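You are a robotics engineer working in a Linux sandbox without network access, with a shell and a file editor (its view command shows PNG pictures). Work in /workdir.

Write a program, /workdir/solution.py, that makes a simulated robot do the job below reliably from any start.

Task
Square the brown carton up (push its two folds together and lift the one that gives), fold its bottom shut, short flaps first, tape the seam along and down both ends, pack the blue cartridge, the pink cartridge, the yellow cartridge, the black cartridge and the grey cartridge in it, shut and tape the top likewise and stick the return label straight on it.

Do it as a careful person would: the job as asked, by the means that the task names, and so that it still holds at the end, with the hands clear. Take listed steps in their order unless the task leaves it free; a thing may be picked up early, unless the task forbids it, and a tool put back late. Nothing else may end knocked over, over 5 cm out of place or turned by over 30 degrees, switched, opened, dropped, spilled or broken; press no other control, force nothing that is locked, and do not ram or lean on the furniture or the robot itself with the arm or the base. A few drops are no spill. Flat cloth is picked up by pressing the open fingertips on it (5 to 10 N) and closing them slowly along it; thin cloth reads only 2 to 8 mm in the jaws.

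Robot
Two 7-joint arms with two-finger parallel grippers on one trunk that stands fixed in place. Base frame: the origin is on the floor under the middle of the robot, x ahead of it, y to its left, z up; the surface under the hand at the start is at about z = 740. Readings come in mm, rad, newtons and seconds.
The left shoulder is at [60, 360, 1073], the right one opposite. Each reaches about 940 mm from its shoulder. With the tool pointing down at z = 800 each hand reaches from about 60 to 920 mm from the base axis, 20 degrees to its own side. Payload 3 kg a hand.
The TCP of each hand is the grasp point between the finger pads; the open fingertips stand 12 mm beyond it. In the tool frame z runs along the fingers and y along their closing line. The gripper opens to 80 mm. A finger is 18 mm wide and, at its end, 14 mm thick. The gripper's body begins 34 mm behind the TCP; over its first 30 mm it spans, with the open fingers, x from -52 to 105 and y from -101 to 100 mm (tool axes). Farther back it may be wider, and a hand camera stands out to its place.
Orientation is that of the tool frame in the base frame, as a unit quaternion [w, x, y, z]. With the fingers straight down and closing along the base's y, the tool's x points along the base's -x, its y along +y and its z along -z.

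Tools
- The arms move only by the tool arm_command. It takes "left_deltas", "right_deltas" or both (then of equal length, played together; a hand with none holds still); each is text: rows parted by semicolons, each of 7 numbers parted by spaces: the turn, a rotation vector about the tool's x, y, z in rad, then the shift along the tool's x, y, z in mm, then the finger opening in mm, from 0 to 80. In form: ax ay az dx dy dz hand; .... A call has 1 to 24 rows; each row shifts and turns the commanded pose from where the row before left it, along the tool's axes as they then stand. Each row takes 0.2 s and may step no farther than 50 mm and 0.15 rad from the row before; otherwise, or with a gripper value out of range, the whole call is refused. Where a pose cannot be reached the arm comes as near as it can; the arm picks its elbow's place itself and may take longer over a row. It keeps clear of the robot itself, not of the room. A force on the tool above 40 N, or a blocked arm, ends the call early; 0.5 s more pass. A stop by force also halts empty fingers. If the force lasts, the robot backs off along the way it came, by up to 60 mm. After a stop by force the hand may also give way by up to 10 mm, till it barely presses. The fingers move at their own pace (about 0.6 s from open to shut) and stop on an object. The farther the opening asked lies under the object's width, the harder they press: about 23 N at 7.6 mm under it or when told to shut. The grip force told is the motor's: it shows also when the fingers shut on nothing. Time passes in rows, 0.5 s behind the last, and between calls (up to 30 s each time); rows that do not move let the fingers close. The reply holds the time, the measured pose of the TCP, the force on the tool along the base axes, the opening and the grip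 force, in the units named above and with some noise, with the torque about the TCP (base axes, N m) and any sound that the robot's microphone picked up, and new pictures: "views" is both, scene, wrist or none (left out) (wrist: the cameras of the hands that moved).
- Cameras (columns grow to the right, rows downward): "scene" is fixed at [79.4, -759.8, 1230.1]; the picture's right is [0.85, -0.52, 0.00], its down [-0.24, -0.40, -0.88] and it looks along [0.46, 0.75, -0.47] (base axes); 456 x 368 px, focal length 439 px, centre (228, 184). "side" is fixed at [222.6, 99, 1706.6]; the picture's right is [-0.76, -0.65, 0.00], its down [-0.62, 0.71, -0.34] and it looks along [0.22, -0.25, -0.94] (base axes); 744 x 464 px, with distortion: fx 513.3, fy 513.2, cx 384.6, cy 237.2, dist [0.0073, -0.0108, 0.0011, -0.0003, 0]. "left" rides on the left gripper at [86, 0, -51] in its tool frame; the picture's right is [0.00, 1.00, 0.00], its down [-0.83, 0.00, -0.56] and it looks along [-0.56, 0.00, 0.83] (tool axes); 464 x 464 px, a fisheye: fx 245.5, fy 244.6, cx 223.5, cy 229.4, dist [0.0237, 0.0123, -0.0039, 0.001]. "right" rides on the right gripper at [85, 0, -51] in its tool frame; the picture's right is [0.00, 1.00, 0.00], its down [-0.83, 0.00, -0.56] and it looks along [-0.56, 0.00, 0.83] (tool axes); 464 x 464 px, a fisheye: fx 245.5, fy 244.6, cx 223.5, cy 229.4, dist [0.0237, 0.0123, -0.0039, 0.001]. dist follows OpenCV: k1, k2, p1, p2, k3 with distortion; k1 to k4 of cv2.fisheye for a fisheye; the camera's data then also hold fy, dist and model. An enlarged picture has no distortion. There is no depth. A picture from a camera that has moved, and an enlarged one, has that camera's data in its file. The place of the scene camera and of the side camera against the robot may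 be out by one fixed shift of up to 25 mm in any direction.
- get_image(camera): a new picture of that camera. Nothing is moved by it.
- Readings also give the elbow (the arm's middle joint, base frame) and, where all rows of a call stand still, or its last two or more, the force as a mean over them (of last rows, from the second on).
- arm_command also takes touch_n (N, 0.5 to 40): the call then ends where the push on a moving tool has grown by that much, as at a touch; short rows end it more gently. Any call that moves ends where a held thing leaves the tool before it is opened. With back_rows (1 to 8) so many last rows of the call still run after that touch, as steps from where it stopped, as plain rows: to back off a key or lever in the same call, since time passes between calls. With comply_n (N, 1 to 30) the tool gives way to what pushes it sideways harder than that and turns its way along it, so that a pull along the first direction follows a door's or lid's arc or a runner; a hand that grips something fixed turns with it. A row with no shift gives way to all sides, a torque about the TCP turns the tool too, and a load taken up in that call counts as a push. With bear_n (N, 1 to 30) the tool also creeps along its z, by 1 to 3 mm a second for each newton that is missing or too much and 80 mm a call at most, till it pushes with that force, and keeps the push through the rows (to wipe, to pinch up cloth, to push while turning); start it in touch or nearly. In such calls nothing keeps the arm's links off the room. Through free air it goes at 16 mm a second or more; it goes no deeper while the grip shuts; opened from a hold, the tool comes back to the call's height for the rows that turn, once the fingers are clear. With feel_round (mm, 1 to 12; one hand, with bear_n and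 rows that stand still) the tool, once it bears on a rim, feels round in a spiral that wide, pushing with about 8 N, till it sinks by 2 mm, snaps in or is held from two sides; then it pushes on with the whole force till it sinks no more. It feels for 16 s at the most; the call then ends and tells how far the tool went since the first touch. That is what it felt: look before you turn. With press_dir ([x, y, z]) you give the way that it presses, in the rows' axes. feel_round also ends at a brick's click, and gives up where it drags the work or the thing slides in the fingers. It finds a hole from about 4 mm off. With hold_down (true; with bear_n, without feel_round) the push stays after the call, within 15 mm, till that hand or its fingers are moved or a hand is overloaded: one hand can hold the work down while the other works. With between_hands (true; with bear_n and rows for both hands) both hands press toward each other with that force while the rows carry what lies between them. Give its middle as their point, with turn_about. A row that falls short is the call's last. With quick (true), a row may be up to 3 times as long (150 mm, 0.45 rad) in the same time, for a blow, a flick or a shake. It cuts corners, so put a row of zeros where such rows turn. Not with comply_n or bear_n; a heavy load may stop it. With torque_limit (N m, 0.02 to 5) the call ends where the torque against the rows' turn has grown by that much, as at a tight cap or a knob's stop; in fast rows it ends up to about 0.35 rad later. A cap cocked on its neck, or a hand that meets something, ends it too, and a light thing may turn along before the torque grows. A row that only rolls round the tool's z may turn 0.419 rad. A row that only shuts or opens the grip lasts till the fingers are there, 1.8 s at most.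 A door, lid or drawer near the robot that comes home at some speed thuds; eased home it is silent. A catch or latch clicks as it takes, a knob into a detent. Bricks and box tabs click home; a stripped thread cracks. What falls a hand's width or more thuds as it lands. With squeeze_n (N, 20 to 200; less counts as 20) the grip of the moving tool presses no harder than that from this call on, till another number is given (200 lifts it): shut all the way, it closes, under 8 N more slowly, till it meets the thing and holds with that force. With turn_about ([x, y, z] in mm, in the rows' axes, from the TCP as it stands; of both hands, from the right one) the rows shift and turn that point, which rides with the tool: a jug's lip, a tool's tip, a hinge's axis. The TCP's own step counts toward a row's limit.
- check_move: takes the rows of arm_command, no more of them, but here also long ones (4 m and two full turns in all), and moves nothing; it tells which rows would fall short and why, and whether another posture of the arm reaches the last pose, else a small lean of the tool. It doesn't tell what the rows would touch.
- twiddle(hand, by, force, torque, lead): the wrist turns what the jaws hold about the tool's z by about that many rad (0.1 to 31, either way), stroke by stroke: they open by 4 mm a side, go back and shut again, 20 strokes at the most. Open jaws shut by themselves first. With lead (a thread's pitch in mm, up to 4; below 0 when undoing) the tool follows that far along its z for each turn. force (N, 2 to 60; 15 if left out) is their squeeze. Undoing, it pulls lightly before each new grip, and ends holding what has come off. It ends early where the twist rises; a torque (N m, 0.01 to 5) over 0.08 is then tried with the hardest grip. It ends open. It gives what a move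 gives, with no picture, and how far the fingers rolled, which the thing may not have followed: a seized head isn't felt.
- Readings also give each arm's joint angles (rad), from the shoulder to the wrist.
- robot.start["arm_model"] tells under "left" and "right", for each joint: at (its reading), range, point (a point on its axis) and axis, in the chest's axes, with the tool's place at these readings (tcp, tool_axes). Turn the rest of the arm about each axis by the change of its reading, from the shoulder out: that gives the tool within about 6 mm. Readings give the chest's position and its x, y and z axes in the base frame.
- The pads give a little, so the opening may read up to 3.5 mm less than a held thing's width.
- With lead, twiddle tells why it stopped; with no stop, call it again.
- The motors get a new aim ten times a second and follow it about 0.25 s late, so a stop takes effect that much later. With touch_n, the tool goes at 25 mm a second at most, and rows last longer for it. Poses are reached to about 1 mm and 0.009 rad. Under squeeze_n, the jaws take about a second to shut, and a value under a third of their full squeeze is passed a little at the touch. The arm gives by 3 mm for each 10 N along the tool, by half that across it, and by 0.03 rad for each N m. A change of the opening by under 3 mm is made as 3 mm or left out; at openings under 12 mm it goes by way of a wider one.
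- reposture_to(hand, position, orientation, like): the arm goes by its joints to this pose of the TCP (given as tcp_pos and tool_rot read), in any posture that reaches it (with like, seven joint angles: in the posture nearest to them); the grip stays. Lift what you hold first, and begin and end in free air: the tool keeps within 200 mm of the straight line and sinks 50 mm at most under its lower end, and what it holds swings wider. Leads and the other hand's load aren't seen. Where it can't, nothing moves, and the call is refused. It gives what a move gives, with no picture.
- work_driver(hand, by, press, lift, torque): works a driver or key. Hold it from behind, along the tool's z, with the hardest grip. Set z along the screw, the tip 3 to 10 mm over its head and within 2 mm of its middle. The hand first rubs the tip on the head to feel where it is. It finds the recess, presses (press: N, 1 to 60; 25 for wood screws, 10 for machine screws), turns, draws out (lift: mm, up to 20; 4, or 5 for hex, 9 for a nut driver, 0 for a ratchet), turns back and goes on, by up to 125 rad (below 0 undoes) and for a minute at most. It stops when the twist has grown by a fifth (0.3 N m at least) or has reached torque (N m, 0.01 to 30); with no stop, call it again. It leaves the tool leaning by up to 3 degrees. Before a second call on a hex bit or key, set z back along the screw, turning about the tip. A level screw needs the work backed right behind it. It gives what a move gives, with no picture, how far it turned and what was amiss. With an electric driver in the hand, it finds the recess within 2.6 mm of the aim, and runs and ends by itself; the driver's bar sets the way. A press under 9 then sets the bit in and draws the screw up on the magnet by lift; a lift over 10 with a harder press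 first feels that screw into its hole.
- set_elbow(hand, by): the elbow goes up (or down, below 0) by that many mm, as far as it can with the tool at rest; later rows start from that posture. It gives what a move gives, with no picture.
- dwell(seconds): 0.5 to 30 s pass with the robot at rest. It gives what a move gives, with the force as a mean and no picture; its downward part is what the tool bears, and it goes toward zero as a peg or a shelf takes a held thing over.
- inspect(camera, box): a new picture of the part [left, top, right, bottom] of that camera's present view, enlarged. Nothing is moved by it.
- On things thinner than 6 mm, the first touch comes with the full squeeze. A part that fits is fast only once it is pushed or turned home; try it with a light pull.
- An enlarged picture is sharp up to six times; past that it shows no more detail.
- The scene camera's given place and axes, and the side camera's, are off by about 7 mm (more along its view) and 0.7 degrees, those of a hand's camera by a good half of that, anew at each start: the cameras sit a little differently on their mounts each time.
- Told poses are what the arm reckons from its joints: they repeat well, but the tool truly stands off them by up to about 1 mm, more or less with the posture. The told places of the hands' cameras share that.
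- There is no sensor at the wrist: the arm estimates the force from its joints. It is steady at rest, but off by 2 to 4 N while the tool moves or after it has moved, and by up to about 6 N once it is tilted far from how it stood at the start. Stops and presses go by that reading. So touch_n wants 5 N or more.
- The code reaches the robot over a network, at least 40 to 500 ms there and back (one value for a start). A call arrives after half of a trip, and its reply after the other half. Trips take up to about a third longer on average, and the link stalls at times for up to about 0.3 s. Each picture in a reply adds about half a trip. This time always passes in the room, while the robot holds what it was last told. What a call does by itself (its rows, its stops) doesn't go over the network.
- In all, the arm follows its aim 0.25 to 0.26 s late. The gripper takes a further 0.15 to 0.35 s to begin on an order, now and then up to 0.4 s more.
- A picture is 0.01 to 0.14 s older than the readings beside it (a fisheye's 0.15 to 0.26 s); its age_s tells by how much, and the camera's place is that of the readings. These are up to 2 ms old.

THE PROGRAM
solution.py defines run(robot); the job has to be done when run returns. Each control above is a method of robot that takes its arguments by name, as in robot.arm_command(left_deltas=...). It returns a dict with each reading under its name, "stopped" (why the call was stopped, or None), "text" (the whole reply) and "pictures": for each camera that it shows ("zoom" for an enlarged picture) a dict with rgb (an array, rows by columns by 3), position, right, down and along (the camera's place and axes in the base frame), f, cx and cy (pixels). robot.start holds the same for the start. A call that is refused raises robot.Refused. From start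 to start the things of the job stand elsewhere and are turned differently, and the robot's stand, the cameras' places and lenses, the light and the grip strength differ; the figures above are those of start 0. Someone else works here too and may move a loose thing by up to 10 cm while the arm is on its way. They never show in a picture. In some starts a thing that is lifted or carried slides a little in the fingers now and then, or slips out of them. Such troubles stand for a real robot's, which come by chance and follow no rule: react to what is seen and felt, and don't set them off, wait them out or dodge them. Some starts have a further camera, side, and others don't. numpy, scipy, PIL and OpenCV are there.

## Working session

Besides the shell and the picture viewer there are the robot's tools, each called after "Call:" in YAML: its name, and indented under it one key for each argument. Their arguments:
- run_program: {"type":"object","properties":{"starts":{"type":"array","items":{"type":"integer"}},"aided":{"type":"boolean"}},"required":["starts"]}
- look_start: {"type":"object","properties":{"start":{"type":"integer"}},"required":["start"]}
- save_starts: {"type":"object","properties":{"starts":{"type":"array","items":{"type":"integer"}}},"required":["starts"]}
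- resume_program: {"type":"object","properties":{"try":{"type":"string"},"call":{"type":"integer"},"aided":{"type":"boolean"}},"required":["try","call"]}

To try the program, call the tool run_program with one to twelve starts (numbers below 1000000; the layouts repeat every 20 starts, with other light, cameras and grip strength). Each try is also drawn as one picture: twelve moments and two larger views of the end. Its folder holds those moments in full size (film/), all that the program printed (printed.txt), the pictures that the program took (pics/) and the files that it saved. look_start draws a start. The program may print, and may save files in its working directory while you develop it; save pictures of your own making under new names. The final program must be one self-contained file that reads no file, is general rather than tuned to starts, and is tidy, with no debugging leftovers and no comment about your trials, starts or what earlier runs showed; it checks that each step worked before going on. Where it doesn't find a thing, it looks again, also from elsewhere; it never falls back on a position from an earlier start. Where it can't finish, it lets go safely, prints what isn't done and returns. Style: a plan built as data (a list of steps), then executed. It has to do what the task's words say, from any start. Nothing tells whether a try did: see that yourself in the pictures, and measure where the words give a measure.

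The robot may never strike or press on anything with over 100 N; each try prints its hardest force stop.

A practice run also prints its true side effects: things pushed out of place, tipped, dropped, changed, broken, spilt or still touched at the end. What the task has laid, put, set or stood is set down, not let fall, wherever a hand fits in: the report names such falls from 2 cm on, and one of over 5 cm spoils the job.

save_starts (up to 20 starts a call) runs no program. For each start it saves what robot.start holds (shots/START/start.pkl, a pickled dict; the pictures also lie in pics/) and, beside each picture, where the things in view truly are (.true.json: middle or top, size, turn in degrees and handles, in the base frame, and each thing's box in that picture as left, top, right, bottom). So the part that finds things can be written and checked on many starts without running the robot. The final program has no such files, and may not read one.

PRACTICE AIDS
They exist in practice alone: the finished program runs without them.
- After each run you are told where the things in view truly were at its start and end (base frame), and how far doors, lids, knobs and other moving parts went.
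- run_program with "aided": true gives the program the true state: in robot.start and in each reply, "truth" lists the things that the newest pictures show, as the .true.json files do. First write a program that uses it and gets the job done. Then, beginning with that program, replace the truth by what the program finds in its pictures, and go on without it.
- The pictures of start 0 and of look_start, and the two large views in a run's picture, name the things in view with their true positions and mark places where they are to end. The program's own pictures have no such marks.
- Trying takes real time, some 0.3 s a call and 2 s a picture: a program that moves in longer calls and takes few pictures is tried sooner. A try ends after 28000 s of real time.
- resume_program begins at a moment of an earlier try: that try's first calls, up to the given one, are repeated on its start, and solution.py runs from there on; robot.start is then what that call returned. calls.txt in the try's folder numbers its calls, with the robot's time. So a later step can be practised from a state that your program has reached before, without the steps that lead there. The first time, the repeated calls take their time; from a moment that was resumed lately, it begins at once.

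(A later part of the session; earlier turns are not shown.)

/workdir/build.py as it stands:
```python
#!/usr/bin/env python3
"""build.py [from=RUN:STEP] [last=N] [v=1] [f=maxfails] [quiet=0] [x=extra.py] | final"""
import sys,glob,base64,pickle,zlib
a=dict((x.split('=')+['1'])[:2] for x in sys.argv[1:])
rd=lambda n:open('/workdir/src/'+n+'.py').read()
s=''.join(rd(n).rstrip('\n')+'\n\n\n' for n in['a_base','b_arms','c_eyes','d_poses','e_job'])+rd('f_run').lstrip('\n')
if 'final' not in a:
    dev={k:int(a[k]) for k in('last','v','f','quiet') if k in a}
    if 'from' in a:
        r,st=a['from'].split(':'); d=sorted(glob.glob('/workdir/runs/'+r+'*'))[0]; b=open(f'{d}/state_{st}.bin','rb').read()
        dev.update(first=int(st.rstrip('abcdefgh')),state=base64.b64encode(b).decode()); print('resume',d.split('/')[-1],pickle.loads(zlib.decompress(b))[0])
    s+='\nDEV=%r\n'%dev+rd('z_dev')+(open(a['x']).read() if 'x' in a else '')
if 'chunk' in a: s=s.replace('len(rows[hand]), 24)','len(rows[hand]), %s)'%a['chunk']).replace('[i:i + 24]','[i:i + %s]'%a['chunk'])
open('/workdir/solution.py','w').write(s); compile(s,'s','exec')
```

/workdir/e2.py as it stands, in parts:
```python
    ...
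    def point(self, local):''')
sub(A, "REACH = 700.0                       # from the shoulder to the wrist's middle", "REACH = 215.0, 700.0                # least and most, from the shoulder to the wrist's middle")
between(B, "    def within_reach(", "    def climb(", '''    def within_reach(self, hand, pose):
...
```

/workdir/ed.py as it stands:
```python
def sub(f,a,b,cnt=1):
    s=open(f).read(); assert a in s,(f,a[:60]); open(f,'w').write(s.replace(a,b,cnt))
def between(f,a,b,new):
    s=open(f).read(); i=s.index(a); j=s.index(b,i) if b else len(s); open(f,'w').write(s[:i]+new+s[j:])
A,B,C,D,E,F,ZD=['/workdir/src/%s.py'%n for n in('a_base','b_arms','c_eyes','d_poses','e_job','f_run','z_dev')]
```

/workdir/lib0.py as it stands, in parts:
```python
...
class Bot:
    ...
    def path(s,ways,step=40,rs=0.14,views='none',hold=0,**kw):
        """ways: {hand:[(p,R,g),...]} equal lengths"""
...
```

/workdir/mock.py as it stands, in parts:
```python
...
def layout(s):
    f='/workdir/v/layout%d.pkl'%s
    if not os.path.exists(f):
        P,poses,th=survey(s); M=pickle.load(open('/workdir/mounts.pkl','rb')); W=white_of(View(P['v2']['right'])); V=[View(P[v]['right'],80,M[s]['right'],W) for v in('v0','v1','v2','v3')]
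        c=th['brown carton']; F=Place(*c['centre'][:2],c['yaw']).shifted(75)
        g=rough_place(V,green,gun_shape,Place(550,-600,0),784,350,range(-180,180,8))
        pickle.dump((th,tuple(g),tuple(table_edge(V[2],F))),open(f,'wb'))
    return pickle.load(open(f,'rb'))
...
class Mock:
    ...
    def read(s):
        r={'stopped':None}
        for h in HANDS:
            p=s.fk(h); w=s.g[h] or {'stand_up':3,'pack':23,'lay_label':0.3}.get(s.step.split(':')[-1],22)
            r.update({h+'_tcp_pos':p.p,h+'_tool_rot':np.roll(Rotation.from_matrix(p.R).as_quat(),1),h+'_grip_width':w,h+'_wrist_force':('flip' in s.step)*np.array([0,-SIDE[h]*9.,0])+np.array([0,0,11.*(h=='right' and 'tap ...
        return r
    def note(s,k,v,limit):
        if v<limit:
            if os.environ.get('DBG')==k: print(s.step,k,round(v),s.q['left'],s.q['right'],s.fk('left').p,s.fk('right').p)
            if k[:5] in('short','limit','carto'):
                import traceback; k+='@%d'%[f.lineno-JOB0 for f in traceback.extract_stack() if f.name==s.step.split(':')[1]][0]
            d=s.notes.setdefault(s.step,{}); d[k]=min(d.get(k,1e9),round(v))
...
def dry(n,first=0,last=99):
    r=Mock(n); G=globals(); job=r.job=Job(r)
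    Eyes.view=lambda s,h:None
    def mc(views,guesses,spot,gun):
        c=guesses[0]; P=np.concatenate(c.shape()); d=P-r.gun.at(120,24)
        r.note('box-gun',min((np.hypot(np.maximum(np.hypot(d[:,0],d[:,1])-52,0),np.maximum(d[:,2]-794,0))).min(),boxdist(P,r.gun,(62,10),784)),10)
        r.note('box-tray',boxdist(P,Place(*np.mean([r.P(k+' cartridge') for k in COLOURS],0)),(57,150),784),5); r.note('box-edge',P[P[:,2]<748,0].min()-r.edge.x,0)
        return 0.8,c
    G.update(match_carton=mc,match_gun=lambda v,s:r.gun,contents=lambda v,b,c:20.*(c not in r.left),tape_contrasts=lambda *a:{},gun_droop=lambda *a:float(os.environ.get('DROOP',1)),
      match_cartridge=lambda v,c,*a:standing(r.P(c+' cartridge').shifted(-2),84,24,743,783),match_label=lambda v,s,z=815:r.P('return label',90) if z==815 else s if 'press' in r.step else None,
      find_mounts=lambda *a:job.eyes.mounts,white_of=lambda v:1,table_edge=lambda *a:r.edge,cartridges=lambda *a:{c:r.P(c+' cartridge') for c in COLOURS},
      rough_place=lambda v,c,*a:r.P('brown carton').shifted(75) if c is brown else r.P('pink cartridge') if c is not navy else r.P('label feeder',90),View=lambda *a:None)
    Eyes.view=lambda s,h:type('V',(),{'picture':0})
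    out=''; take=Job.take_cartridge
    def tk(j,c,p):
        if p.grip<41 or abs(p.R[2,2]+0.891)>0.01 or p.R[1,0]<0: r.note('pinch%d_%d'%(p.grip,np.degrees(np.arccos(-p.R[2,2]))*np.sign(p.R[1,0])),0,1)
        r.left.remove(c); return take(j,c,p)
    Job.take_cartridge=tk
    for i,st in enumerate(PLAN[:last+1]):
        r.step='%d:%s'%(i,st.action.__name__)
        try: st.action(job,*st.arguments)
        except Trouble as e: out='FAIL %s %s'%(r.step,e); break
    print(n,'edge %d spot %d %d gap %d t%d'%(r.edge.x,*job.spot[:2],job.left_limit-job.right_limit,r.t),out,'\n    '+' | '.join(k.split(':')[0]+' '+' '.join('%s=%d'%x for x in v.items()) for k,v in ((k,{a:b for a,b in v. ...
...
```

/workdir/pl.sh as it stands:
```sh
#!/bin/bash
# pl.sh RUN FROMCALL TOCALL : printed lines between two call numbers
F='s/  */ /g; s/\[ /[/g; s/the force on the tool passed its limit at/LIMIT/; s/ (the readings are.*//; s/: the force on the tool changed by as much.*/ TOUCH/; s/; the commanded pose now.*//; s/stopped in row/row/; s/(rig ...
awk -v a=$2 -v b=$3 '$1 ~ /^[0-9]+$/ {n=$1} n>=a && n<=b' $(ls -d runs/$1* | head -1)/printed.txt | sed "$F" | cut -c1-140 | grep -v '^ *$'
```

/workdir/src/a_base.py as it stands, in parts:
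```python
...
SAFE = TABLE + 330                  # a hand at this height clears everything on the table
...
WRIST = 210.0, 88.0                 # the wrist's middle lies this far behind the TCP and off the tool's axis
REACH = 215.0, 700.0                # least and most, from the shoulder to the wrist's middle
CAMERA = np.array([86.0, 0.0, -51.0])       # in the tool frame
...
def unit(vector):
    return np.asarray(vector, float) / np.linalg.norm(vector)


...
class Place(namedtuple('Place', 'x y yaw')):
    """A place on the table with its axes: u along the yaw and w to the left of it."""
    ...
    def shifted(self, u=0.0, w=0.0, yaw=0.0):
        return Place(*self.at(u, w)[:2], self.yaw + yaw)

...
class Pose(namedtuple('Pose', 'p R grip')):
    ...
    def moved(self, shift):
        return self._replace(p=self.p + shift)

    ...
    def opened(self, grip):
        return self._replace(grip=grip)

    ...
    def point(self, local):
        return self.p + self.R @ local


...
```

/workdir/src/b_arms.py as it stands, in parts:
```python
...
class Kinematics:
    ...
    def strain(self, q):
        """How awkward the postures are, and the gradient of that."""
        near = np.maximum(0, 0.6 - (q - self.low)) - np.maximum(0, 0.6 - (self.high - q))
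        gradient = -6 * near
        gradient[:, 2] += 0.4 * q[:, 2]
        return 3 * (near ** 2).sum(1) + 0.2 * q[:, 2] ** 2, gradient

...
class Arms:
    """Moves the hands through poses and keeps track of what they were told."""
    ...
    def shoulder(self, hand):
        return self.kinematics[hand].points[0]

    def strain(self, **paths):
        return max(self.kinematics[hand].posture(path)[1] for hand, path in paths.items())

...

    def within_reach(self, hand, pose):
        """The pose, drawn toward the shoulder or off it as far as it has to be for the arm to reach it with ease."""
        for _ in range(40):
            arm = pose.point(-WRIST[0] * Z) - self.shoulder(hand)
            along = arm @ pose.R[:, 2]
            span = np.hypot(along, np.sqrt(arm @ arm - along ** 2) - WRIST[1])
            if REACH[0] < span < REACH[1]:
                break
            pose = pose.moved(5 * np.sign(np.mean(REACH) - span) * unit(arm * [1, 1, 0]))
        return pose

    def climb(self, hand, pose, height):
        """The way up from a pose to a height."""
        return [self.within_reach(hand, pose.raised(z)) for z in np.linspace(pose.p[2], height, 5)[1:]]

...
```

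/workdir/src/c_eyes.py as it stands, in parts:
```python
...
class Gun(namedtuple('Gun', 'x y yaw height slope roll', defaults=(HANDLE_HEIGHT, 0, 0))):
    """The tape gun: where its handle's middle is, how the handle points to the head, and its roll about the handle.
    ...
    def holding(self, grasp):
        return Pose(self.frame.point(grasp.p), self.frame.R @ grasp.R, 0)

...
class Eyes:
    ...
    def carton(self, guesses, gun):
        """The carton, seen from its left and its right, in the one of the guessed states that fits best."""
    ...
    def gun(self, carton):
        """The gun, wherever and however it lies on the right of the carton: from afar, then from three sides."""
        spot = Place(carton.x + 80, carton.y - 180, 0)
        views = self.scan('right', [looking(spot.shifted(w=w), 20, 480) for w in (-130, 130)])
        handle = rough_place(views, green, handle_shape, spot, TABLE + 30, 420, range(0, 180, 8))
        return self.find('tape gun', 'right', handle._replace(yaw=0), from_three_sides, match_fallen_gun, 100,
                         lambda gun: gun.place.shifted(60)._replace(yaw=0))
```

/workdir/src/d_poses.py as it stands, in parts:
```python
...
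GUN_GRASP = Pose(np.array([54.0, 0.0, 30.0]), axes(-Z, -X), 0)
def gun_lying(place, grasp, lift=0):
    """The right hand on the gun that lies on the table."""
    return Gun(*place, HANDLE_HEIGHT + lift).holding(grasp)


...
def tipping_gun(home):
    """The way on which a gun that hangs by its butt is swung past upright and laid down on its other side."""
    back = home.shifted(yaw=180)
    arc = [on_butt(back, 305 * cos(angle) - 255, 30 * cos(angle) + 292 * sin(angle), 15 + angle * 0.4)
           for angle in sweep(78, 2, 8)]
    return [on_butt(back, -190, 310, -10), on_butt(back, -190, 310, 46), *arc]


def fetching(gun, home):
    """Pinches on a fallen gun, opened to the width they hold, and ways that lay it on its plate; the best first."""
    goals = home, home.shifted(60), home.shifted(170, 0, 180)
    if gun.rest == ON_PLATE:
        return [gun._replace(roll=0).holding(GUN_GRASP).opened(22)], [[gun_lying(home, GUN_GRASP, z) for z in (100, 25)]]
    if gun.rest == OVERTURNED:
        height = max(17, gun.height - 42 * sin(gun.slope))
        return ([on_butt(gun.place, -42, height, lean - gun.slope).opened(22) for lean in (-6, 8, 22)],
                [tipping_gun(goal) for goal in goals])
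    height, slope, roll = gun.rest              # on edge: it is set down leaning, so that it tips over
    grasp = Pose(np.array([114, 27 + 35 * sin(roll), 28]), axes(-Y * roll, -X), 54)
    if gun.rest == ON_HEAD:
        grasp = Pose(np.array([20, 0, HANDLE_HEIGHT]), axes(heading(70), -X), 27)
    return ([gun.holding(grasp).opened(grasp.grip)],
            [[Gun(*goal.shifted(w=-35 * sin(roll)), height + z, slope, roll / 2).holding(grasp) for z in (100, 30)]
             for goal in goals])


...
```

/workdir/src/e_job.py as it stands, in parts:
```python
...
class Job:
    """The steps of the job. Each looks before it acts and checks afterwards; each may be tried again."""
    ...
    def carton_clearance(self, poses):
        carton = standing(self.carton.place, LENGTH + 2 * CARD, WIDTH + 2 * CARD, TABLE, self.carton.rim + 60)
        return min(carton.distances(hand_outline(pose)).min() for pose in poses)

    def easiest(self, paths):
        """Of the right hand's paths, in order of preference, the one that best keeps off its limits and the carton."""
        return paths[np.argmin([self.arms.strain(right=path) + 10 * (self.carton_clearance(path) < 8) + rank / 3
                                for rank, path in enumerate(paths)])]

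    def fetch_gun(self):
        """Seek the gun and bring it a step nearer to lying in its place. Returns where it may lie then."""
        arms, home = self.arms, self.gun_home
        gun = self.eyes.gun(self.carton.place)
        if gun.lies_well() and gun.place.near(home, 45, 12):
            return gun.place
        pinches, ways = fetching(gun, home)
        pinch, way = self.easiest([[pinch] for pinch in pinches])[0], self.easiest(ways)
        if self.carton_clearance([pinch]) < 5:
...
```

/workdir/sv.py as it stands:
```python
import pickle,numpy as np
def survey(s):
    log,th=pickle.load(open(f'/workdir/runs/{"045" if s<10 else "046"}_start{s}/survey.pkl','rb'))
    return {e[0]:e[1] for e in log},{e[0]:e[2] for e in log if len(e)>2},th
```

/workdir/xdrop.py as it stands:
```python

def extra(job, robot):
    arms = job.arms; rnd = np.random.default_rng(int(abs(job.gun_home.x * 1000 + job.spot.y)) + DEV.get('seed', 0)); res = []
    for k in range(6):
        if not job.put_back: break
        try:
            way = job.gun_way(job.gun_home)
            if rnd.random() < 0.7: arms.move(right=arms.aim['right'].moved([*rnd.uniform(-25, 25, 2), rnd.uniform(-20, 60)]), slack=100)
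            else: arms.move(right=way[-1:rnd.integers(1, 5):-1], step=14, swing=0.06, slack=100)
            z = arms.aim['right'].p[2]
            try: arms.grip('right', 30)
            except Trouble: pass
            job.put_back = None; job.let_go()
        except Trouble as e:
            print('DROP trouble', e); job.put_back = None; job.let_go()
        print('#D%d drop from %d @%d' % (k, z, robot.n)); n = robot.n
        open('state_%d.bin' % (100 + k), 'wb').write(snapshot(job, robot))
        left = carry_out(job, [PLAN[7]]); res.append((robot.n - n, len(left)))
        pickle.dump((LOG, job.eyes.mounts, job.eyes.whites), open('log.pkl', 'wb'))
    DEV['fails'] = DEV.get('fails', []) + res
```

```bash
cd /workdir; python3 - <<'EOF'
s=open('mock.py').read()
if 'nearpush' not in s:
    s=s.replace("    out=''; take=Job.take_cartridge","""    wr=Arms.within_reach
    def wr2(a,h,p):
        q=wr(a,h,p); d=np.linalg.norm((q.p-a.shoulder(h))[:2])-np.linalg.norm((p.p-a.shoulder(h))[:2]); r.note('nearpush'+h[0],-d,-1); return q
    Arms.within_reach=wr2
    out=''; take=Job.take_cartridge""")
    open('mock.py','w').write(s)
EOF
time python3 mock.py 2>&1 | cut -c1-330
```

```text
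0 edge 246 spot 435 -227 gap 477 t1235  
    24 nearpushl=-10 | 25 nearpushr=-5
1 edge 249 spot 435 -325 gap 513 t1271  
    2 gunr=7 | 24 nearpushr=-10 | 25 nearpushr=-10
2 edge 296 spot 435 -282 gap 462 t1248  
    24 nearpushr=-10 | 25 nearpushr=-10
3 edge 445 spot 580 -256 gap 506 t1269  
    17 nor_sink=2 limitr+7@532=5 limitr+7@537=2 leafr=17
4 edge 348 spot 483 -229 gap 516 t1244  
    
5 edge 297 spot 435 -365 gap 504 t1259  
    13 cartonr@537=14 | 25 nearpushr=-5
6 edge 348 spot 483 -291 gap 456 t1262  
    
7 edge 346 spot 481 -293 gap 444 t1260  
    11 gunr=5 | 17 leafr=24
8 edge 250 spot 435 -304 gap 482 t1273  
    1 box-edge=-17 | 2 gunr=7 | 19 leafr=24 | 24 nearpushl=-29 nearpushr=-10 | 25 nearpushr=-10
9 edge 297 spot 435 -266 gap 476 t1247  
    17 leafl=16 | 24 nearpushr=-10 | 25 nearpushr=-10
10 edge 252 spot 435 -284 gap 474 t1240  
    24 nearpushl=-74 limitl-7@570=5 nearpushr=-10 | 25 nearpushr=-10
11 edge 299 spot 435 -321 gap 482 t1269  
    1 box-tray=4 box-edge=-6 | 24 nearpushr=-10 | 25 nearpushr=-10
12 edge 245 spot 435 -291 gap 499 t1273  
    2 gunr=7 | 13 cartonr@537=14 | 17 leafr=16 | 24 nearpushr=-10 | 25 nearpushr=-10
13 edge 247 spot 435 -171 gap 502 t1235  
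    2 gunr=7 | 24 nearpushl=-84 limitl+4@568=5
14 edge 349 spot 484 -262 gap 477 t1271  
    
15 edge 245 spot 435 -313 gap 503 t1269  
    2 gunr=7 | 24 nearpushr=-10 | 25 nearpushr=-10
16 edge 442 spot 577 -274 gap 484 t1269  
    
17 edge 349 spot 484 -266 gap 477 t1267  
    
18 edge 297 spot 435 -258 gap 437 t1248  
    1 box-gun=7 | 2 gunr=4 | 24 nearpushr=-5 | 25 nearpushr=-10
19 edge 250 spot 435 -228 gap 475 t1240  
    24 nearpushl=-69 limitl-7@570=5 | 25 nearpushr=-5
real	3m8.840s
user	6m10.402s
sys	0m0.288s
```

```bash
cd /workdir; cat > e4.py <<'EOF'
from ed import *
sub(A, "REACH = 215.0, 700.0                # least and most, from the shoulder to the wrist's middle", "REACH = 700.0                       # from the shoulder to the wrist's middle")
between(B, "    def within_reach(", "    def climb(", '''    def within_reach(self, hand, pose):
        """The pose, drawn toward the shoulder as far as it has to be for the arm to reach it with ease."""
        for _ in range(40):
            arm = pose.point(-WRIST[0] * Z) - self.shoulder(hand)
            along = arm @ pose.R[:, 2]
            if np.hypot(along, np.sqrt(arm @ arm - along ** 2) - WRIST[1]) < REACH:
                break
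            pose = pose.moved(-5 * unit(arm * [1, 1, 0]))
        return pose

''')
EOF
python3 e4.py; cat > t13.py <<'EOF'
from mock import *
r=Mock(13); job=Job(r); a=job.arms
for home in (Place(356,-465,337),Place(420,-516,350),Place(417,-636,356),Place(410,-604,0),Place(470,-560,25),Place(600,-610,2)):
    print(home)
    for goal in (home,home.shifted(60),home.shifted(120),home.shifted(170,0,180)):
        w=tipping_gun(goal); print('   %.1f %.1f'%(a.strain(right=w),a.strain(right=w+a.climb('right',w[-1].moved(-60*w[-1].R[:,2]),SAFE))),end='')
    print()
for g in ((694,-863,163,20,4,-182),(749,-724,187,22,3,-181),(743,-728,169,30,-1,-179),(651,-787,169,24,2,-178),(742,-657,200,21,2,-182),(800,-700,180,23,3,-180)):
    P,W=fetching(Gun(*g),home); print(g,[round(a.strain(right=[p]),1) for p in P],[round(a.strain(right=[p.moved(-90*p.R[:,2]),p]),1) for p in P])
EOF
python3 t13.py; grep -h "gun (" runs/10[36]_start*/printed.txt | awk '{print $3,$4,$5}' | tr -d '()' | awk '{k=int($1/15)" "int($2/15); if(!(k in s)){s[k]=1; printf "%s; ",$0}}'
```

```text
Place(x=356, y=-465, yaw=337)
   21.4 69.9   0.7 57.8   0.4 55.3   0.8 0.8
Place(x=420, y=-516, yaw=350)
   22.9 22.9   0.6 34.5   0.3 0.8   0.3 0.3
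Place(x=417, y=-636, yaw=356)
   0.8 1.6   0.4 1.0   0.3 0.7   0.1 0.1
Place(x=410, y=-604, yaw=0)
   1.0 1.8   0.5 1.1   0.3 0.8   0.1 0.1
Place(x=470, y=-560, yaw=25)
   0.8 1.1   0.6 1.1   0.5 0.9   0.0 0.0
Place(x=600, y=-610, yaw=2)
   8.7 8.7   27.7 27.7   41.5 41.5   18.6 18.6
(694, -863, 163, 20, 4, -182) [np.float64(28.4), np.float64(13.9), np.float64(1.3)] [np.float64(30.3), np.float64(12.9), np.float64(1.3)]
(749, -724, 187, 22, 3, -181) [np.float64(14.9), np.float64(3.9), np.float64(1.0)] [np.float64(17.8), np.float64(3.7), np.float64(1.0)]
(743, -728, 169, 30, -1, -179) [np.float64(12.3), np.float64(0.3), np.float64(0.2)] [np.float64(13.1), np.float64(0.3), np.float64(0.2)]
(651, -787, 169, 24, 2, -178) [np.float64(0.5), np.float64(0.2), np.float64(0.2)] [np.float64(0.7), np.float64(0.2), np.float64(0.2)]
(742, -657, 200, 21, 2, -182) [np.float64(5.6), np.float64(1.0), np.float64(0.3)] [np.float64(9.0), np.float64(1.0), np.float64(0.3)]
(800, -700, 180, 23, 3, -180) [np.float64(28.0), np.float64(14.0), np.float64(2.2)] [np.float64(29.9), np.float64(14.0), np.float64(2.5)]
441 -572 -3; 467 -619 23; 466 -661 28; 490 -545 -26; 749 -428 173; 752 -428 173; 425 -668 -28; 451 -538 -18; 450 -540 -18; 410 -602 -1; 415 -633 -4; 378 -652 11; 364 -627 -13; 362 -631 -12; 593 -614 10; 596 -618 11; 409 -518 -7; 415 -530 -7; 420 -517 -10; 365 -706 14; 394 -651 -5; 356 -466 -22; 420 -583 -9; 415 -545 -9; 464 -556 -11; 639 -608 3; 
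```

```bash
cd /workdir; cat > t13.py <<'EOF'
from mock import *
r=Mock(13); job=Job(r); a=job.arms
for n in range(20):
    home=Place(*layout(n)[1]); print(n,np.int32(home),int(layout(n)[2][0]),end=' ')
    for goal in [home.shifted(u) for u in (0,60,-60,120,-120)]+[home.shifted(170,0,180),home.shifted(100,0,180)]:
        w=tipping_gun(goal); print('  %5.1f'%(a.strain(right=w+a.climb('right',w[-1].moved(-60*w[-1].R[:,2]),SAFE))),end='')
    print()
EOF
python3 t13.py
```

```text
0 [ 418 -516  -12] 246    57.3   36.2   76.9    0.8  277.4    0.3    0.7
1 [ 366 -700   12] 249     0.8    1.0   34.0    1.2    0.6    0.0    0.0
2 [ 462 -556  -12] 296    30.9    0.9   19.5    4.0   79.7    0.1    0.4
3 [ 638 -608    4] 445    20.5   81.4    1.1   53.9    0.8   30.8   88.7
4 [ 490 -544  -28] 348     0.6    0.3   54.9   12.5   61.8    0.0    0.3
5 [ 426 -668  -28] 297     1.4    0.9   56.2   14.8   16.3    0.0    0.2
6 [ 470 -576   -4] 348     1.2    0.8    9.4    6.8    5.8    0.0    0.2
7 [ 450 -532  -20] 346    54.0    0.8   58.8    0.2   72.6    0.2    0.5
8 [ 358 -648   12] 250     1.0    1.1   17.0    1.1    0.6    0.1    0.2
9 [ 482 -588    4] 297     1.0    0.8    1.6    6.0   24.7    0.0    0.1
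10 [ 414 -604    4] 252     1.5    1.0   54.0    0.8    2.0    0.1    0.3
11 [ 418 -632   -4] 299     1.6    1.0    1.5    0.7    1.6    0.1    0.2
12 [ 374 -652   12] 245     0.9    1.2   18.1    1.0    0.5    0.1    0.1
13 [ 354 -468  -20] 247    77.8   57.8  100.1   55.4  164.0    0.8   17.1
14 [ 466 -616   20] 349     1.1    1.1    0.9    0.9   38.1    0.0    0.0
15 [ 362 -628  -12] 245     6.0    1.6    4.7    0.9   43.0    0.2    0.5
16 [ 594 -620   12] 442     2.7   21.1    0.9   37.6    1.2   11.9    0.0
17 [ 438 -572   -4] 349    14.6    0.9    4.3    0.8   71.5    0.1    0.4
18 [ 410 -524   -4] 297    13.7   24.7   83.2    0.9  255.0    0.3    0.7
19 [ 414 -532   -4] 250    13.6   24.9   81.5    0.8   87.1    0.3    0.6
```

```bash
cd /workdir; cat > e5.py <<'EOF'
from ed import *
sub(D, "goals = home, home.shifted(60), home.shifted(170, 0, 180)", "goals = home, home.shifted(60), home.shifted(-60), home.shifted(170, 0, 180)")
sub(D, """        return [gun._replace(roll=0).holding(GUN_GRASP).opened(22)], [[gun_lying(home, GUN_GRASP, z) for z in (100, 25)]]
""", """        return ([gun._replace(roll=0).holding(GUN_GRASP).opened(22)],
                [[gun_lying(home, GUN_GRASP, z) for z in (100, 25)]])
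""")
between(E, "    def easiest(self, paths):", "    def fetch_gun(self):", '''    def easiest(self, paths):
        """Of the right hand's paths, in order of preference, the one that best keeps off its limits and the carton."""
        def drawback(path):
            away = self.arms.climb('right', path[-1].moved(-60 * path[-1].R[:, 2]), SAFE)
            return self.arms.strain(right=path + away) + 10 * (self.carton_clearance(path) < 8)

        return paths[np.argmin([drawback(path) + rank / 3 for rank, path in enumerate(paths)])]

''')
EOF
python3 e5.py; cat > xdrop2.py <<'EOF'
EOF
for s in 3 4 17 2 13 10 7 0; do grep -a '^#D' runs/106_start$s/printed.txt | tr '\n' ';'; echo; done; ls runs/106_start3 | head -30
```

```text
#D0 drop from 1224 @179;
#D0 drop from 1221 @153;
#D0 drop from 1183 @201;
#D0 drop from 1200 @154;
#D0 drop from 1184 @153;
#D0 drop from 1222 @192;#D1 drop from 1175 @244;#D2 drop from 1163 @330;#D3 drop from 1181 @420;#D4 drop from 1051 @486;#D5 drop from 1231 @536;
#D0 drop from 1208 @165;#D1 drop from 1185 @216;#D2 drop from 1245 @267;#D3 drop from 1196 @318;#D4 drop from 1187 @369;#D5 drop from 1244 @420;
#D0 drop from 1098 @153;#D1 drop from 1163 @202;#D2 drop from 1223 @286;#D3 drop from 1184 @367;#D4 drop from 1194 @422;
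calls.txt
film
film.png
log.pkl
pics
printed.txt
solution.py
state_0.bin
state_1.bin
state_100.bin
state_2.bin
state_3.bin
state_4.bin
state_5.bin
state_6.bin
state_7.bin
state_8.bin
```

```bash
cd /workdir; sed -i 's/for k in range(6):/for k in range(4):/' xdrop.py; ./build.py last=7 v=2 f=3 x=xdrop.py
```

```text
(no output)
```

Call:
run_program:
  starts: [2,3,4,17,13,10,7,16]
  aided: true

```text
start 2: the program ran to its end; ended at 961 s after 441 calls; force stops 0; side effects: return gun is still touched; picture: runs/107_start2/film.png
truly, at the start (base frame, mm): brown carton middle [537.0, -194.0, 742.0], turned -105.0 degrees; blue cartridge middle [393.0, 29.0, 764.0], turned -92.0 degrees; brown carton inside top [494.0, -182.0, 818.0], turned -105.0 degrees; pink cartridge middle [449.0, 26.0, 764.0], turned -97.0 degrees; yellow cartridge middle [505.0, 22.0, 764.0], turned -93.0 degrees; black cartridge middle [561.0, 18.0, 764.0], turned -91.0 degrees; grey cartridge middle [616.0, 14.0, 764.0], turned -96.0 degrees; return label middle [484.0, 176.0, 815.0], turned -82.0 degrees; label feeder middle [517.0, 181.0, 777.0], turned -82.0 degrees; brown carton left bottom flap middle [464.0, -137.0, 748.0], turned to 0.0 degrees (shut 90.0, open 0.0); brown carton front bottom flap middle [451.0, -170.0, 742.0], turned to 0.0 degrees (shut 90.0, open 0.0); brown carton left wall middle [546.0, -160.0, 748.0], turned to 2.0 degrees (shut 90.0, open 0.0); brown carton back bottom flap middle [412.0, -315.0, 751.0], turned to 0.0 degrees (shut 90.0, open 0.0); brown carton back wall middle [498.0, -338.0, 751.0], turned to 178.0 degrees (shut 90.0, open 0.0); brown carton left top flap middle [628.0, -182.0, 748.0], turned to 0.0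 degrees (shut 90.0, open 0.0); brown carton front top flap middle [623.0, -217.0, 742.0], turned to 0.0 degrees (shut 90.0, open 0.0)
truly, at the end (base frame, mm): brown carton middle [384.0, -250.0, 866.0], turned -138.0 degrees; blue cartridge middle [393.0, 29.0, 764.0], turned -92.0 degrees; pink cartridge middle [449.0, 26.0, 764.0], turned -97.0 degrees; yellow cartridge middle [505.0, 22.0, 764.0], turned -93.0 degrees; black cartridge middle [561.0, 18.0, 764.0], turned -91.0 degrees; grey cartridge middle [616.0, 14.0, 764.0], turned -96.0 degrees; return label middle [484.0, 176.0, 815.0], turned -82.0 degrees; green tape gun middle [452.0, -568.0, 1158.0], turned 105.0 degrees; brown carton back bottom flap middle [464.0, -345.0, 940.0], turned to 52.6 degrees (shut 90.0, open 0.0); brown carton right bottom flap middle [379.0, -358.0, 914.0], turned to 89.1 degrees (shut 90.0, open 0.0); brown carton right wall middle [350.0, -383.0, 866.0], turned to 88.7 degrees (shut 90.0, open 0.0); label feeder middle [517.0, 181.0, 777.0], turned -82.0 degrees; brown carton back wall middle [484.0, -368.0, 866.0], turned to 91.3 degrees (shut 90.0, open 0.0); brown carton front bottom flap middle [404.0, -273.0, 940.0], turned to 52.5 degrees (shut 90.0, open 0.0); green two-by-four brick middle [601.0, 600.0, 752.0], turned 91.0 degrees; brown carton left bottom flap middle [489.0, -260.0, 914.0], turned to 88.1 degrees (shut 90.0, open 0.0)
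truly, parts that move: brown carton left bottom flap turns from 90 (shut) to 0 (open) degrees: 0 at the start, 0 to 147.3 on the way, 88.1 at the end; brown carton front bottom flap turns from 90 (shut) to 0 (open) degrees: 0 at the start, 0 to 90.3 on the way, 52.5 at the end; brown carton left wall turns from 90 (shut) to 0 (open) degrees: 2 at the start, 2 to 97.8 on the way, 88.7 at the end; brown carton back bottom flap turns from 90 (shut) to 0 (open) degrees: 0 at the start, -2 to 90.3 on the way, 52.6 at the end; brown carton back wall turns from 90 (shut) to 0 (open) degrees: 178 at the start, 45.3 to 178 on the way, 91.3 at the end; brown carton left top flap turns from 90 (shut) to 0 (open) degrees: 0 at the start, 0 to 0 on the way, 0 at the end; brown carton front top flap turns from 90 (shut) to 0 (open) degrees: 0 at the start, -0.6 to 1.2 on the way, -0.2 at the end; brown carton right bottom flap turns from 90 (shut) to 0 (open) degrees: -0 at the start, -0 to 149.4 on the way, 89.1 at the end
2  1] g80.0  
    431 gun (457 -558 -13) err -0.8 0.3 0.3
   432 r [ 510 -570  820] F[0 2 0] g45.0  
   433 r [ 509 -570  770] F[-1  1  1] g45.0  
   434 r [ 509 -570  770] F[-1  1  2] g22.0/30  
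   435 r [ 509 -570  800] F[-1  0 -4] g22.0/30  
   436 r [ 485 -570 1081] F[ 1  0 -6] g22.0/30  
   437 r [ 441 -569 1180] F[ 4  0 -6] g22.0/30  
   438 r [ 436 -569 1190] F[ 3 -1 -5] g22.0/30  
    439 droop 0.8 true 0.4 c [-31.7  16.5   1.1] grasp 54.0
                                                                                                                                                                                                                                                                                                                                                                                                                                                                                                                                                                                                                                                                                                                                                                                                                                                                                                                                                                                                                                                                                                                                                                                                                                                                                                                                                                                                                                                                                                                                                                                                                                                                                                                                                                                                                                                                                                                                                                                                                                                                                
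END t960 [(49, 0), (49, 0), (129, 0), (49, 0)]

start 3: the program ran to its end; ended at 886 s after 428 calls; force stops 0; side effects: none; picture: runs/107_start3/film.png
truly, at the start (base frame, mm): brown carton middle [650.0, -215.0, 742.0], turned -105.0 degrees; blue cartridge middle [564.0, 48.0, 764.0], turned -90.0 degrees; brown carton inside top [607.0, -204.0, 818.0], turned -105.0 degrees; pink cartridge middle [620.0, 46.0, 764.0], turned -95.0 degrees; yellow cartridge middle [676.0, 44.0, 764.0], turned -91.0 degrees; black cartridge middle [732.0, 42.0, 764.0], turned -89.0 degrees; grey cartridge middle [788.0, 40.0, 764.0], turned -94.0 degrees; return label middle [646.0, 187.0, 815.0], turned -84.0 degrees; label feeder middle [679.0, 191.0, 777.0], turned -84.0 degrees; brown carton front bottom flap middle [564.0, -192.0, 742.0], turned to 0.0 degrees (shut 90.0, open 0.0); brown carton left bottom flap middle [577.0, -159.0, 748.0], turned to 0.0 degrees (shut 90.0, open 0.0); brown carton back bottom flap middle [525.0, -337.0, 751.0], turned to 0.0 degrees (shut 90.0, open 0.0); brown carton right bottom flap middle [519.0, -372.0, 744.0], turned to -0.0 degrees (shut 90.0, open 0.0); brown carton left wall middle [659.0, -181.0, 748.0], turned to 2.0 degrees (shut 90.0, open 0.0); brown carton back wall middle [610.0, -360.0, 751.0], turned to 178.0 degrees (shut 90.0, open 0.0); cartridge tray middle [676.0, 44.0, 747.0], turned -92.0 degrees
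truly, at the end (base frame, mm): brown carton middle [512.0, -152.0, 866.0], turned -89.0 degrees; blue cartridge middle [564.0, 48.0, 764.0], turned -90.0 degrees; brown carton inside top [589.0, -151.0, 911.0], turned -89.0 degrees; pink cartridge middle [620.0, 46.0, 764.0], turned -95.0 degrees; yellow cartridge middle [676.0, 44.0, 764.0], turned -91.0 degrees; black cartridge middle [732.0, 42.0, 764.0], turned -89.0 degrees; grey cartridge middle [788.0, 40.0, 764.0], turned -94.0 degrees; return label middle [646.0, 187.0, 815.0], turned -84.0 degrees; label feeder middle [679.0, 191.0, 777.0], turned -84.0 degrees
truly, parts that move: brown carton front bottom flap turns from 90 (shut) to 0 (open) degrees: 0 at the start, 0 to 88.3 on the way, 51.3 at the end; brown carton left bottom flap turns from 90 (shut) to 0 (open) degrees: 0 at the start, 0 to 148.9 on the way, 88.7 at the end; brown carton back bottom flap turns from 90 (shut) to 0 (open) degrees: 0 at the start, -2 to 90.3 on the way, 53 at the end; brown carton right bottom flap turns from 90 (shut) to 0 (open) degrees: -0 at the start, -0 to 149.7 on the way, 89.3 at the end; brown carton left wall turns from 90 (shut) to 0 (open) degrees: 2 at the start, 2 to 135 on the way, 87.5 at the end; brown carton back wall turns from 90 (shut) to 0 (open) degrees: 178 at the start, 45 to 178 on the way, 92.5 at the end; brown carton right wall turns from 90 (shut) to 0 (open) degrees: 2 at the start, 2 to 135 on the way, 87.5 at the end; brown carton left top flap turns from 90 (shut) to 0 (open) degrees: 0 at the start, 0 to 0 on the way, 0 at the end
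79.9 RP 
   421 r [ 480 -151 1070] F[0 1 2] g79.9 RP 
   422 l [ 651 -118  933] F[-4  0 13] g59.9 r [ 480 -150  921] F[ 1 -1  1] g59.9  
Could not take the tape gun for the bottom: the left and the right hand fell short of its pose
   423 l [ 607  -84 1066] F[-1  1  3] g60.1 r [ 481 -151 1069] F[0 1 0] g59.9  
   424 l [ 480  400 1090] F[0 0 2] g60.1 RP 
   425 r [ 400 -650 1090] F[0 0 1] g59.9 RP 
                                                                                                                                                                                                                                                                                                                                                                                                                                                                                                                                                                                                                                                                                                                                                                                                                                                                                                                                                                                                                                                                                                                                                                                                                                                                                                                                                                                                                                                                                                                                                                                                                                                                                                                                                                                                                                                                                                                                                                                                                                                                              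  
END t886 [(7, 'stopped in row 4 (right hand): the held thing left'), (49, 0), (47, 0), (106, 1)]

start 4: the program ran to its end; ended at 1088 s after 449 calls; force stops 0; side effects: return gun is still touched; picture: runs/107_start4/film.png
truly, at the start (base frame, mm): brown carton middle [569.0, -168.0, 742.0], turned -92.0 degrees; blue cartridge middle [461.0, 77.0, 764.0], turned -91.0 degrees; brown carton inside top [524.0, -167.0, 818.0], turned -92.0 degrees; pink cartridge middle [516.0, 75.0, 764.0], turned -96.0 degrees; yellow cartridge middle [572.0, 72.0, 764.0], turned -92.0 degrees; black cartridge middle [628.0, 70.0, 764.0], turned -90.0 degrees; grey cartridge middle [684.0, 67.0, 764.0], turned -95.0 degrees; return label middle [536.0, 235.0, 815.0], turned -96.0 degrees; label feeder middle [569.0, 231.0, 777.0], turned -96.0 degrees; brown carton left wall middle [570.0, -133.0, 748.0], turned to 2.0 degrees (shut 90.0, open 0.0); brown carton left top flap middle [655.0, -137.0, 748.0], turned to 0.0 degrees (shut 90.0, open 0.0); brown carton front top flap middle [658.0, -172.0, 742.0], turned to 0.0 degrees (shut 90.0, open 0.0); brown carton left bottom flap middle [485.0, -130.0, 748.0], turned to 0.0 degrees (shut 90.0, open 0.0); brown carton front bottom flap middle [480.0, -165.0, 742.0], turned to 0.0 degrees (shut 90.0, open 0.0); brown carton back wall middle [563.0, -318.0, 751.0], turned to 178.0 degrees (shut 90.0, open 0.0); brown carton back top flap middle [652.0, -322.0, 751.0], turned to 0.0 degrees (shut 90.0, open 0.0)
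truly, at the end (base frame, mm): brown carton middle [444.0, -248.0, 866.0], turned -147.0 degrees; blue cartridge middle [461.0, 77.0, 764.0], turned -91.0 degrees; pink cartridge middle [516.0, 75.0, 764.0], turned -96.0 degrees; yellow cartridge middle [572.0, 72.0, 764.0], turned -92.0 degrees; black cartridge middle [628.0, 70.0, 764.0], turned -90.0 degrees; grey cartridge middle [684.0, 67.0, 764.0], turned -95.0 degrees; return label middle [536.0, 235.0, 815.0], turned -96.0 degrees; green tape gun middle [501.0, -576.0, 1158.0], turned 8.0 degrees; brown carton back bottom flap middle [509.0, -352.0, 940.0], turned to 52.9 degrees (shut 90.0, open 0.0); brown carton right bottom flap middle [423.0, -353.0, 913.0], turned to 90.2 degrees (shut 90.0, open 0.0); label feeder middle [569.0, 231.0, 777.0], turned -96.0 degrees; brown carton back wall middle [525.0, -378.0, 866.0], turned to 91.0 degrees (shut 90.0, open 0.0); brown carton right wall middle [391.0, -374.0, 866.0], turned to 89.0 degrees (shut 90.0, open 0.0); brown carton front bottom flap middle [460.0, -273.0, 941.0], turned to 51.3 degrees (shut 90.0, open 0.0); brown carton left bottom flap middle [546.0, -272.0, 915.0], turned to 87.8 degrees (shut 90.0, open 0.0)
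truly, parts that move: brown carton left wall turns from 90 (shut) to 0 (open) degrees: 2 at the start, 2 to 97.5 on the way, 89 at the end; brown carton left top flap turns from 90 (shut) to 0 (open) degrees: 0 at the start, 0 to 0 on the way, 0 at the end; brown carton front top flap turns from 90 (shut) to 0 (open) degrees: 0 at the start, -0.7 to 1.1 on the way, -0.3 at the end; brown carton left bottom flap turns from 90 (shut) to 0 (open) degrees: 0 at the start, 0 to 146.1 on the way, 87.8 at the end; brown carton front bottom flap turns from 90 (shut) to 0 (open) degrees: 0 at the start, 0 to 88.7 on the way, 51.3 at the end; brown carton back wall turns from 90 (shut) to 0 (open) degrees: 178 at the start, 45 to 178 on the way, 91 at the end; brown carton back top flap turns from 90 (shut) to 0 (open) degrees: 0 at the start, 0 to 1.6 on the way, 0.7 at the end; brown carton right bottom flap turns from 90 (shut) to 0 (open) degrees: -0 at the start, -0 to 151 on the way, 90.2 at the end
0 2] g79.9 RP 
   438 r [ 538 -572  940] F[-1  0  1] g79.9  
    439 gun (489 -549 -26) err -1.2 -1.2 0.2
   440 r [ 538 -572  820] F[0 0 0] g44.9  
   441 r [ 538 -572  770] F[ 0 -1  0] g44.9  
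   442 r [ 538 -572  770] F[ 1 -1  1] g21.8/32  
   443 r [ 537 -572  800] F[-1  0 -6] g21.8/32  
   444 r [ 519 -573 1085] F[ 0  0 -3] g21.8/32  
   445 r [ 484 -574 1190] F[-1  0 -2] g21.8/32  
    446 droop 1.5 true -0.2 c [-31.7  17.5   1. ] grasp 54.0
                                                                                                                                                                                                                                                                                                                                                                                                                                                                                                                                                                                                                                                                                                                                                                                                                                                                                                                                                                                                                                                                                                                                                                                                                                                                                                                                                                                                                                                                                                                                                                                                                                                                                                                                                                                                                                                                                                                                                                                                                                                                                
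END t1087 [(93, 0), (46, 0), (97, 0), (48, 0)]

start 17: the program ran to its end; ended at 1261 s after 535 calls; force stops 0; side effects: none; picture: runs/107_start17/film.png
truly, at the start (base frame, mm): brown carton middle [551.0, -167.0, 742.0], turned -103.0 degrees; blue cartridge middle [482.0, 30.0, 764.0], turned -83.0 degrees; brown carton inside top [508.0, -157.0, 818.0], turned -103.0 degrees; pink cartridge middle [537.0, 35.0, 764.0], turned -88.0 degrees; yellow cartridge middle [593.0, 40.0, 764.0], turned -84.0 degrees; black cartridge middle [649.0, 45.0, 764.0], turned -82.0 degrees; grey cartridge middle [705.0, 50.0, 764.0], turned -87.0 degrees; return label middle [532.0, 188.0, 815.0], turned -90.0 degrees; label feeder middle [565.0, 188.0, 777.0], turned -90.0 degrees; brown carton back wall middle [516.0, -313.0, 751.0], turned to 178.0 degrees (shut 90.0, open 0.0); brown carton back bottom flap middle [430.0, -292.0, 751.0], turned to 0.0 degrees (shut 90.0, open 0.0); brown carton back top flap middle [603.0, -334.0, 751.0], turned to 0.0 degrees (shut 90.0, open 0.0); brown carton left wall middle [559.0, -133.0, 748.0], turned to 2.0 degrees (shut 90.0, open 0.0); brown carton right bottom flap middle [426.0, -327.0, 744.0], turned to -0.0 degrees (shut 90.0, open 0.0); brown carton front bottom flap middle [465.0, -147.0, 742.0], turned to 0.0 degrees (shut 90.0, open 0.0); brown carton left bottom flap middle [477.0, -113.0, 748.0], turned to 0.0 degrees (shut 90.0, open 0.0)
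truly, at the end (base frame, mm): brown carton middle [442.0, -251.0, 866.0], turned -147.0 degrees; blue cartridge middle [482.0, 30.0, 764.0], turned -83.0 degrees; pink cartridge middle [537.0, 35.0, 764.0], turned -88.0 degrees; yellow cartridge middle [593.0, 40.0, 764.0], turned -84.0 degrees; black cartridge middle [649.0, 45.0, 764.0], turned -82.0 degrees; grey cartridge middle [705.0, 50.0, 764.0], turned -87.0 degrees; return label middle [532.0, 188.0, 815.0], turned -90.0 degrees; green tape gun middle [484.0, -559.0, 827.0], turned 143.0 degrees; brown carton right bottom flap middle [420.0, -358.0, 913.0], turned to 89.9 degrees (shut 90.0, open 0.0); brown carton back bottom flap middle [504.0, -358.0, 940.0], turned to 53.0 degrees (shut 90.0, open 0.0); brown carton right wall middle [387.0, -378.0, 866.0], turned to 87.9 degrees (shut 90.0, open 0.0); brown carton back wall middle [520.0, -383.0, 866.0], turned to 92.1 degrees (shut 90.0, open 0.0); label feeder middle [565.0, 188.0, 777.0], turned -90.0 degrees; brown carton front bottom flap middle [458.0, -276.0, 941.0], turned to 51.5 degrees (shut 90.0, open 0.0); brown carton right top flap middle [387.0, -378.0, 782.0], turned to 0.0 degrees (shut 90.0, open 0.0); brown carton back top flap middle [520.0, -383.0, 778.0], turned to 0.3 degrees (shut 90.0, open 0.0)
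truly, parts that move: brown carton back wall turns from 90 (shut) to 0 (open) degrees: 178 at the start, 45 to 178 on the way, 92.1 at the end; brown carton back bottom flap turns from 90 (shut) to 0 (open) degrees: 0 at the start, -2 to 90.3 on the way, 53 at the end; brown carton back top flap turns from 90 (shut) to 0 (open) degrees: 0 at the start, 0 to 0.8 on the way, 0.3 at the end; brown carton left wall turns from 90 (shut) to 0 (open) degrees: 2 at the start, 2 to 135 on the way, 87.9 at the end; brown carton right bottom flap turns from 90 (shut) to 0 (open) degrees: -0 at the start, -0 to 150.1 on the way, 89.9 at the end; brown carton front bottom flap turns from 90 (shut) to 0 (open) degrees: 0 at the start, 0 to 88.3 on the way, 51.5 at the end; brown carton left bottom flap turns from 90 (shut) to 0 (open) degrees: 0 at the start, 0 to 147.4 on the way, 88.6 at the end; brown carton front top flap turns from 90 (shut) to 0 (open) degrees: 0 at the start, -0.3 to 0.6 on the way, -0.2 at the end
 -93] true [ 484 -558  827] y143 t90 err [ 0 -1  2] 0
   526 r [ 472 -556 1070] F[0 0 0] g80.0 RP 
   527 r [ 472 -556  967] F[0 0 0] g50.1  
   528 r [ 509 -578  889] F[-1  0  0] g50.1  
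   529 r [ 509 -578  889] F[0 0 0] g34.6/21  
Could not take the tape gun for the bottom: the gun is not between the fingers
   530 r [ 509 -578  889] F[-1  0  0] g48.6  
   531 r [ 508 -578 1070] F[-1  1  0] g48.6  
   532 r [ 400 -650 1090] F[0 0 0] g48.6 RP 
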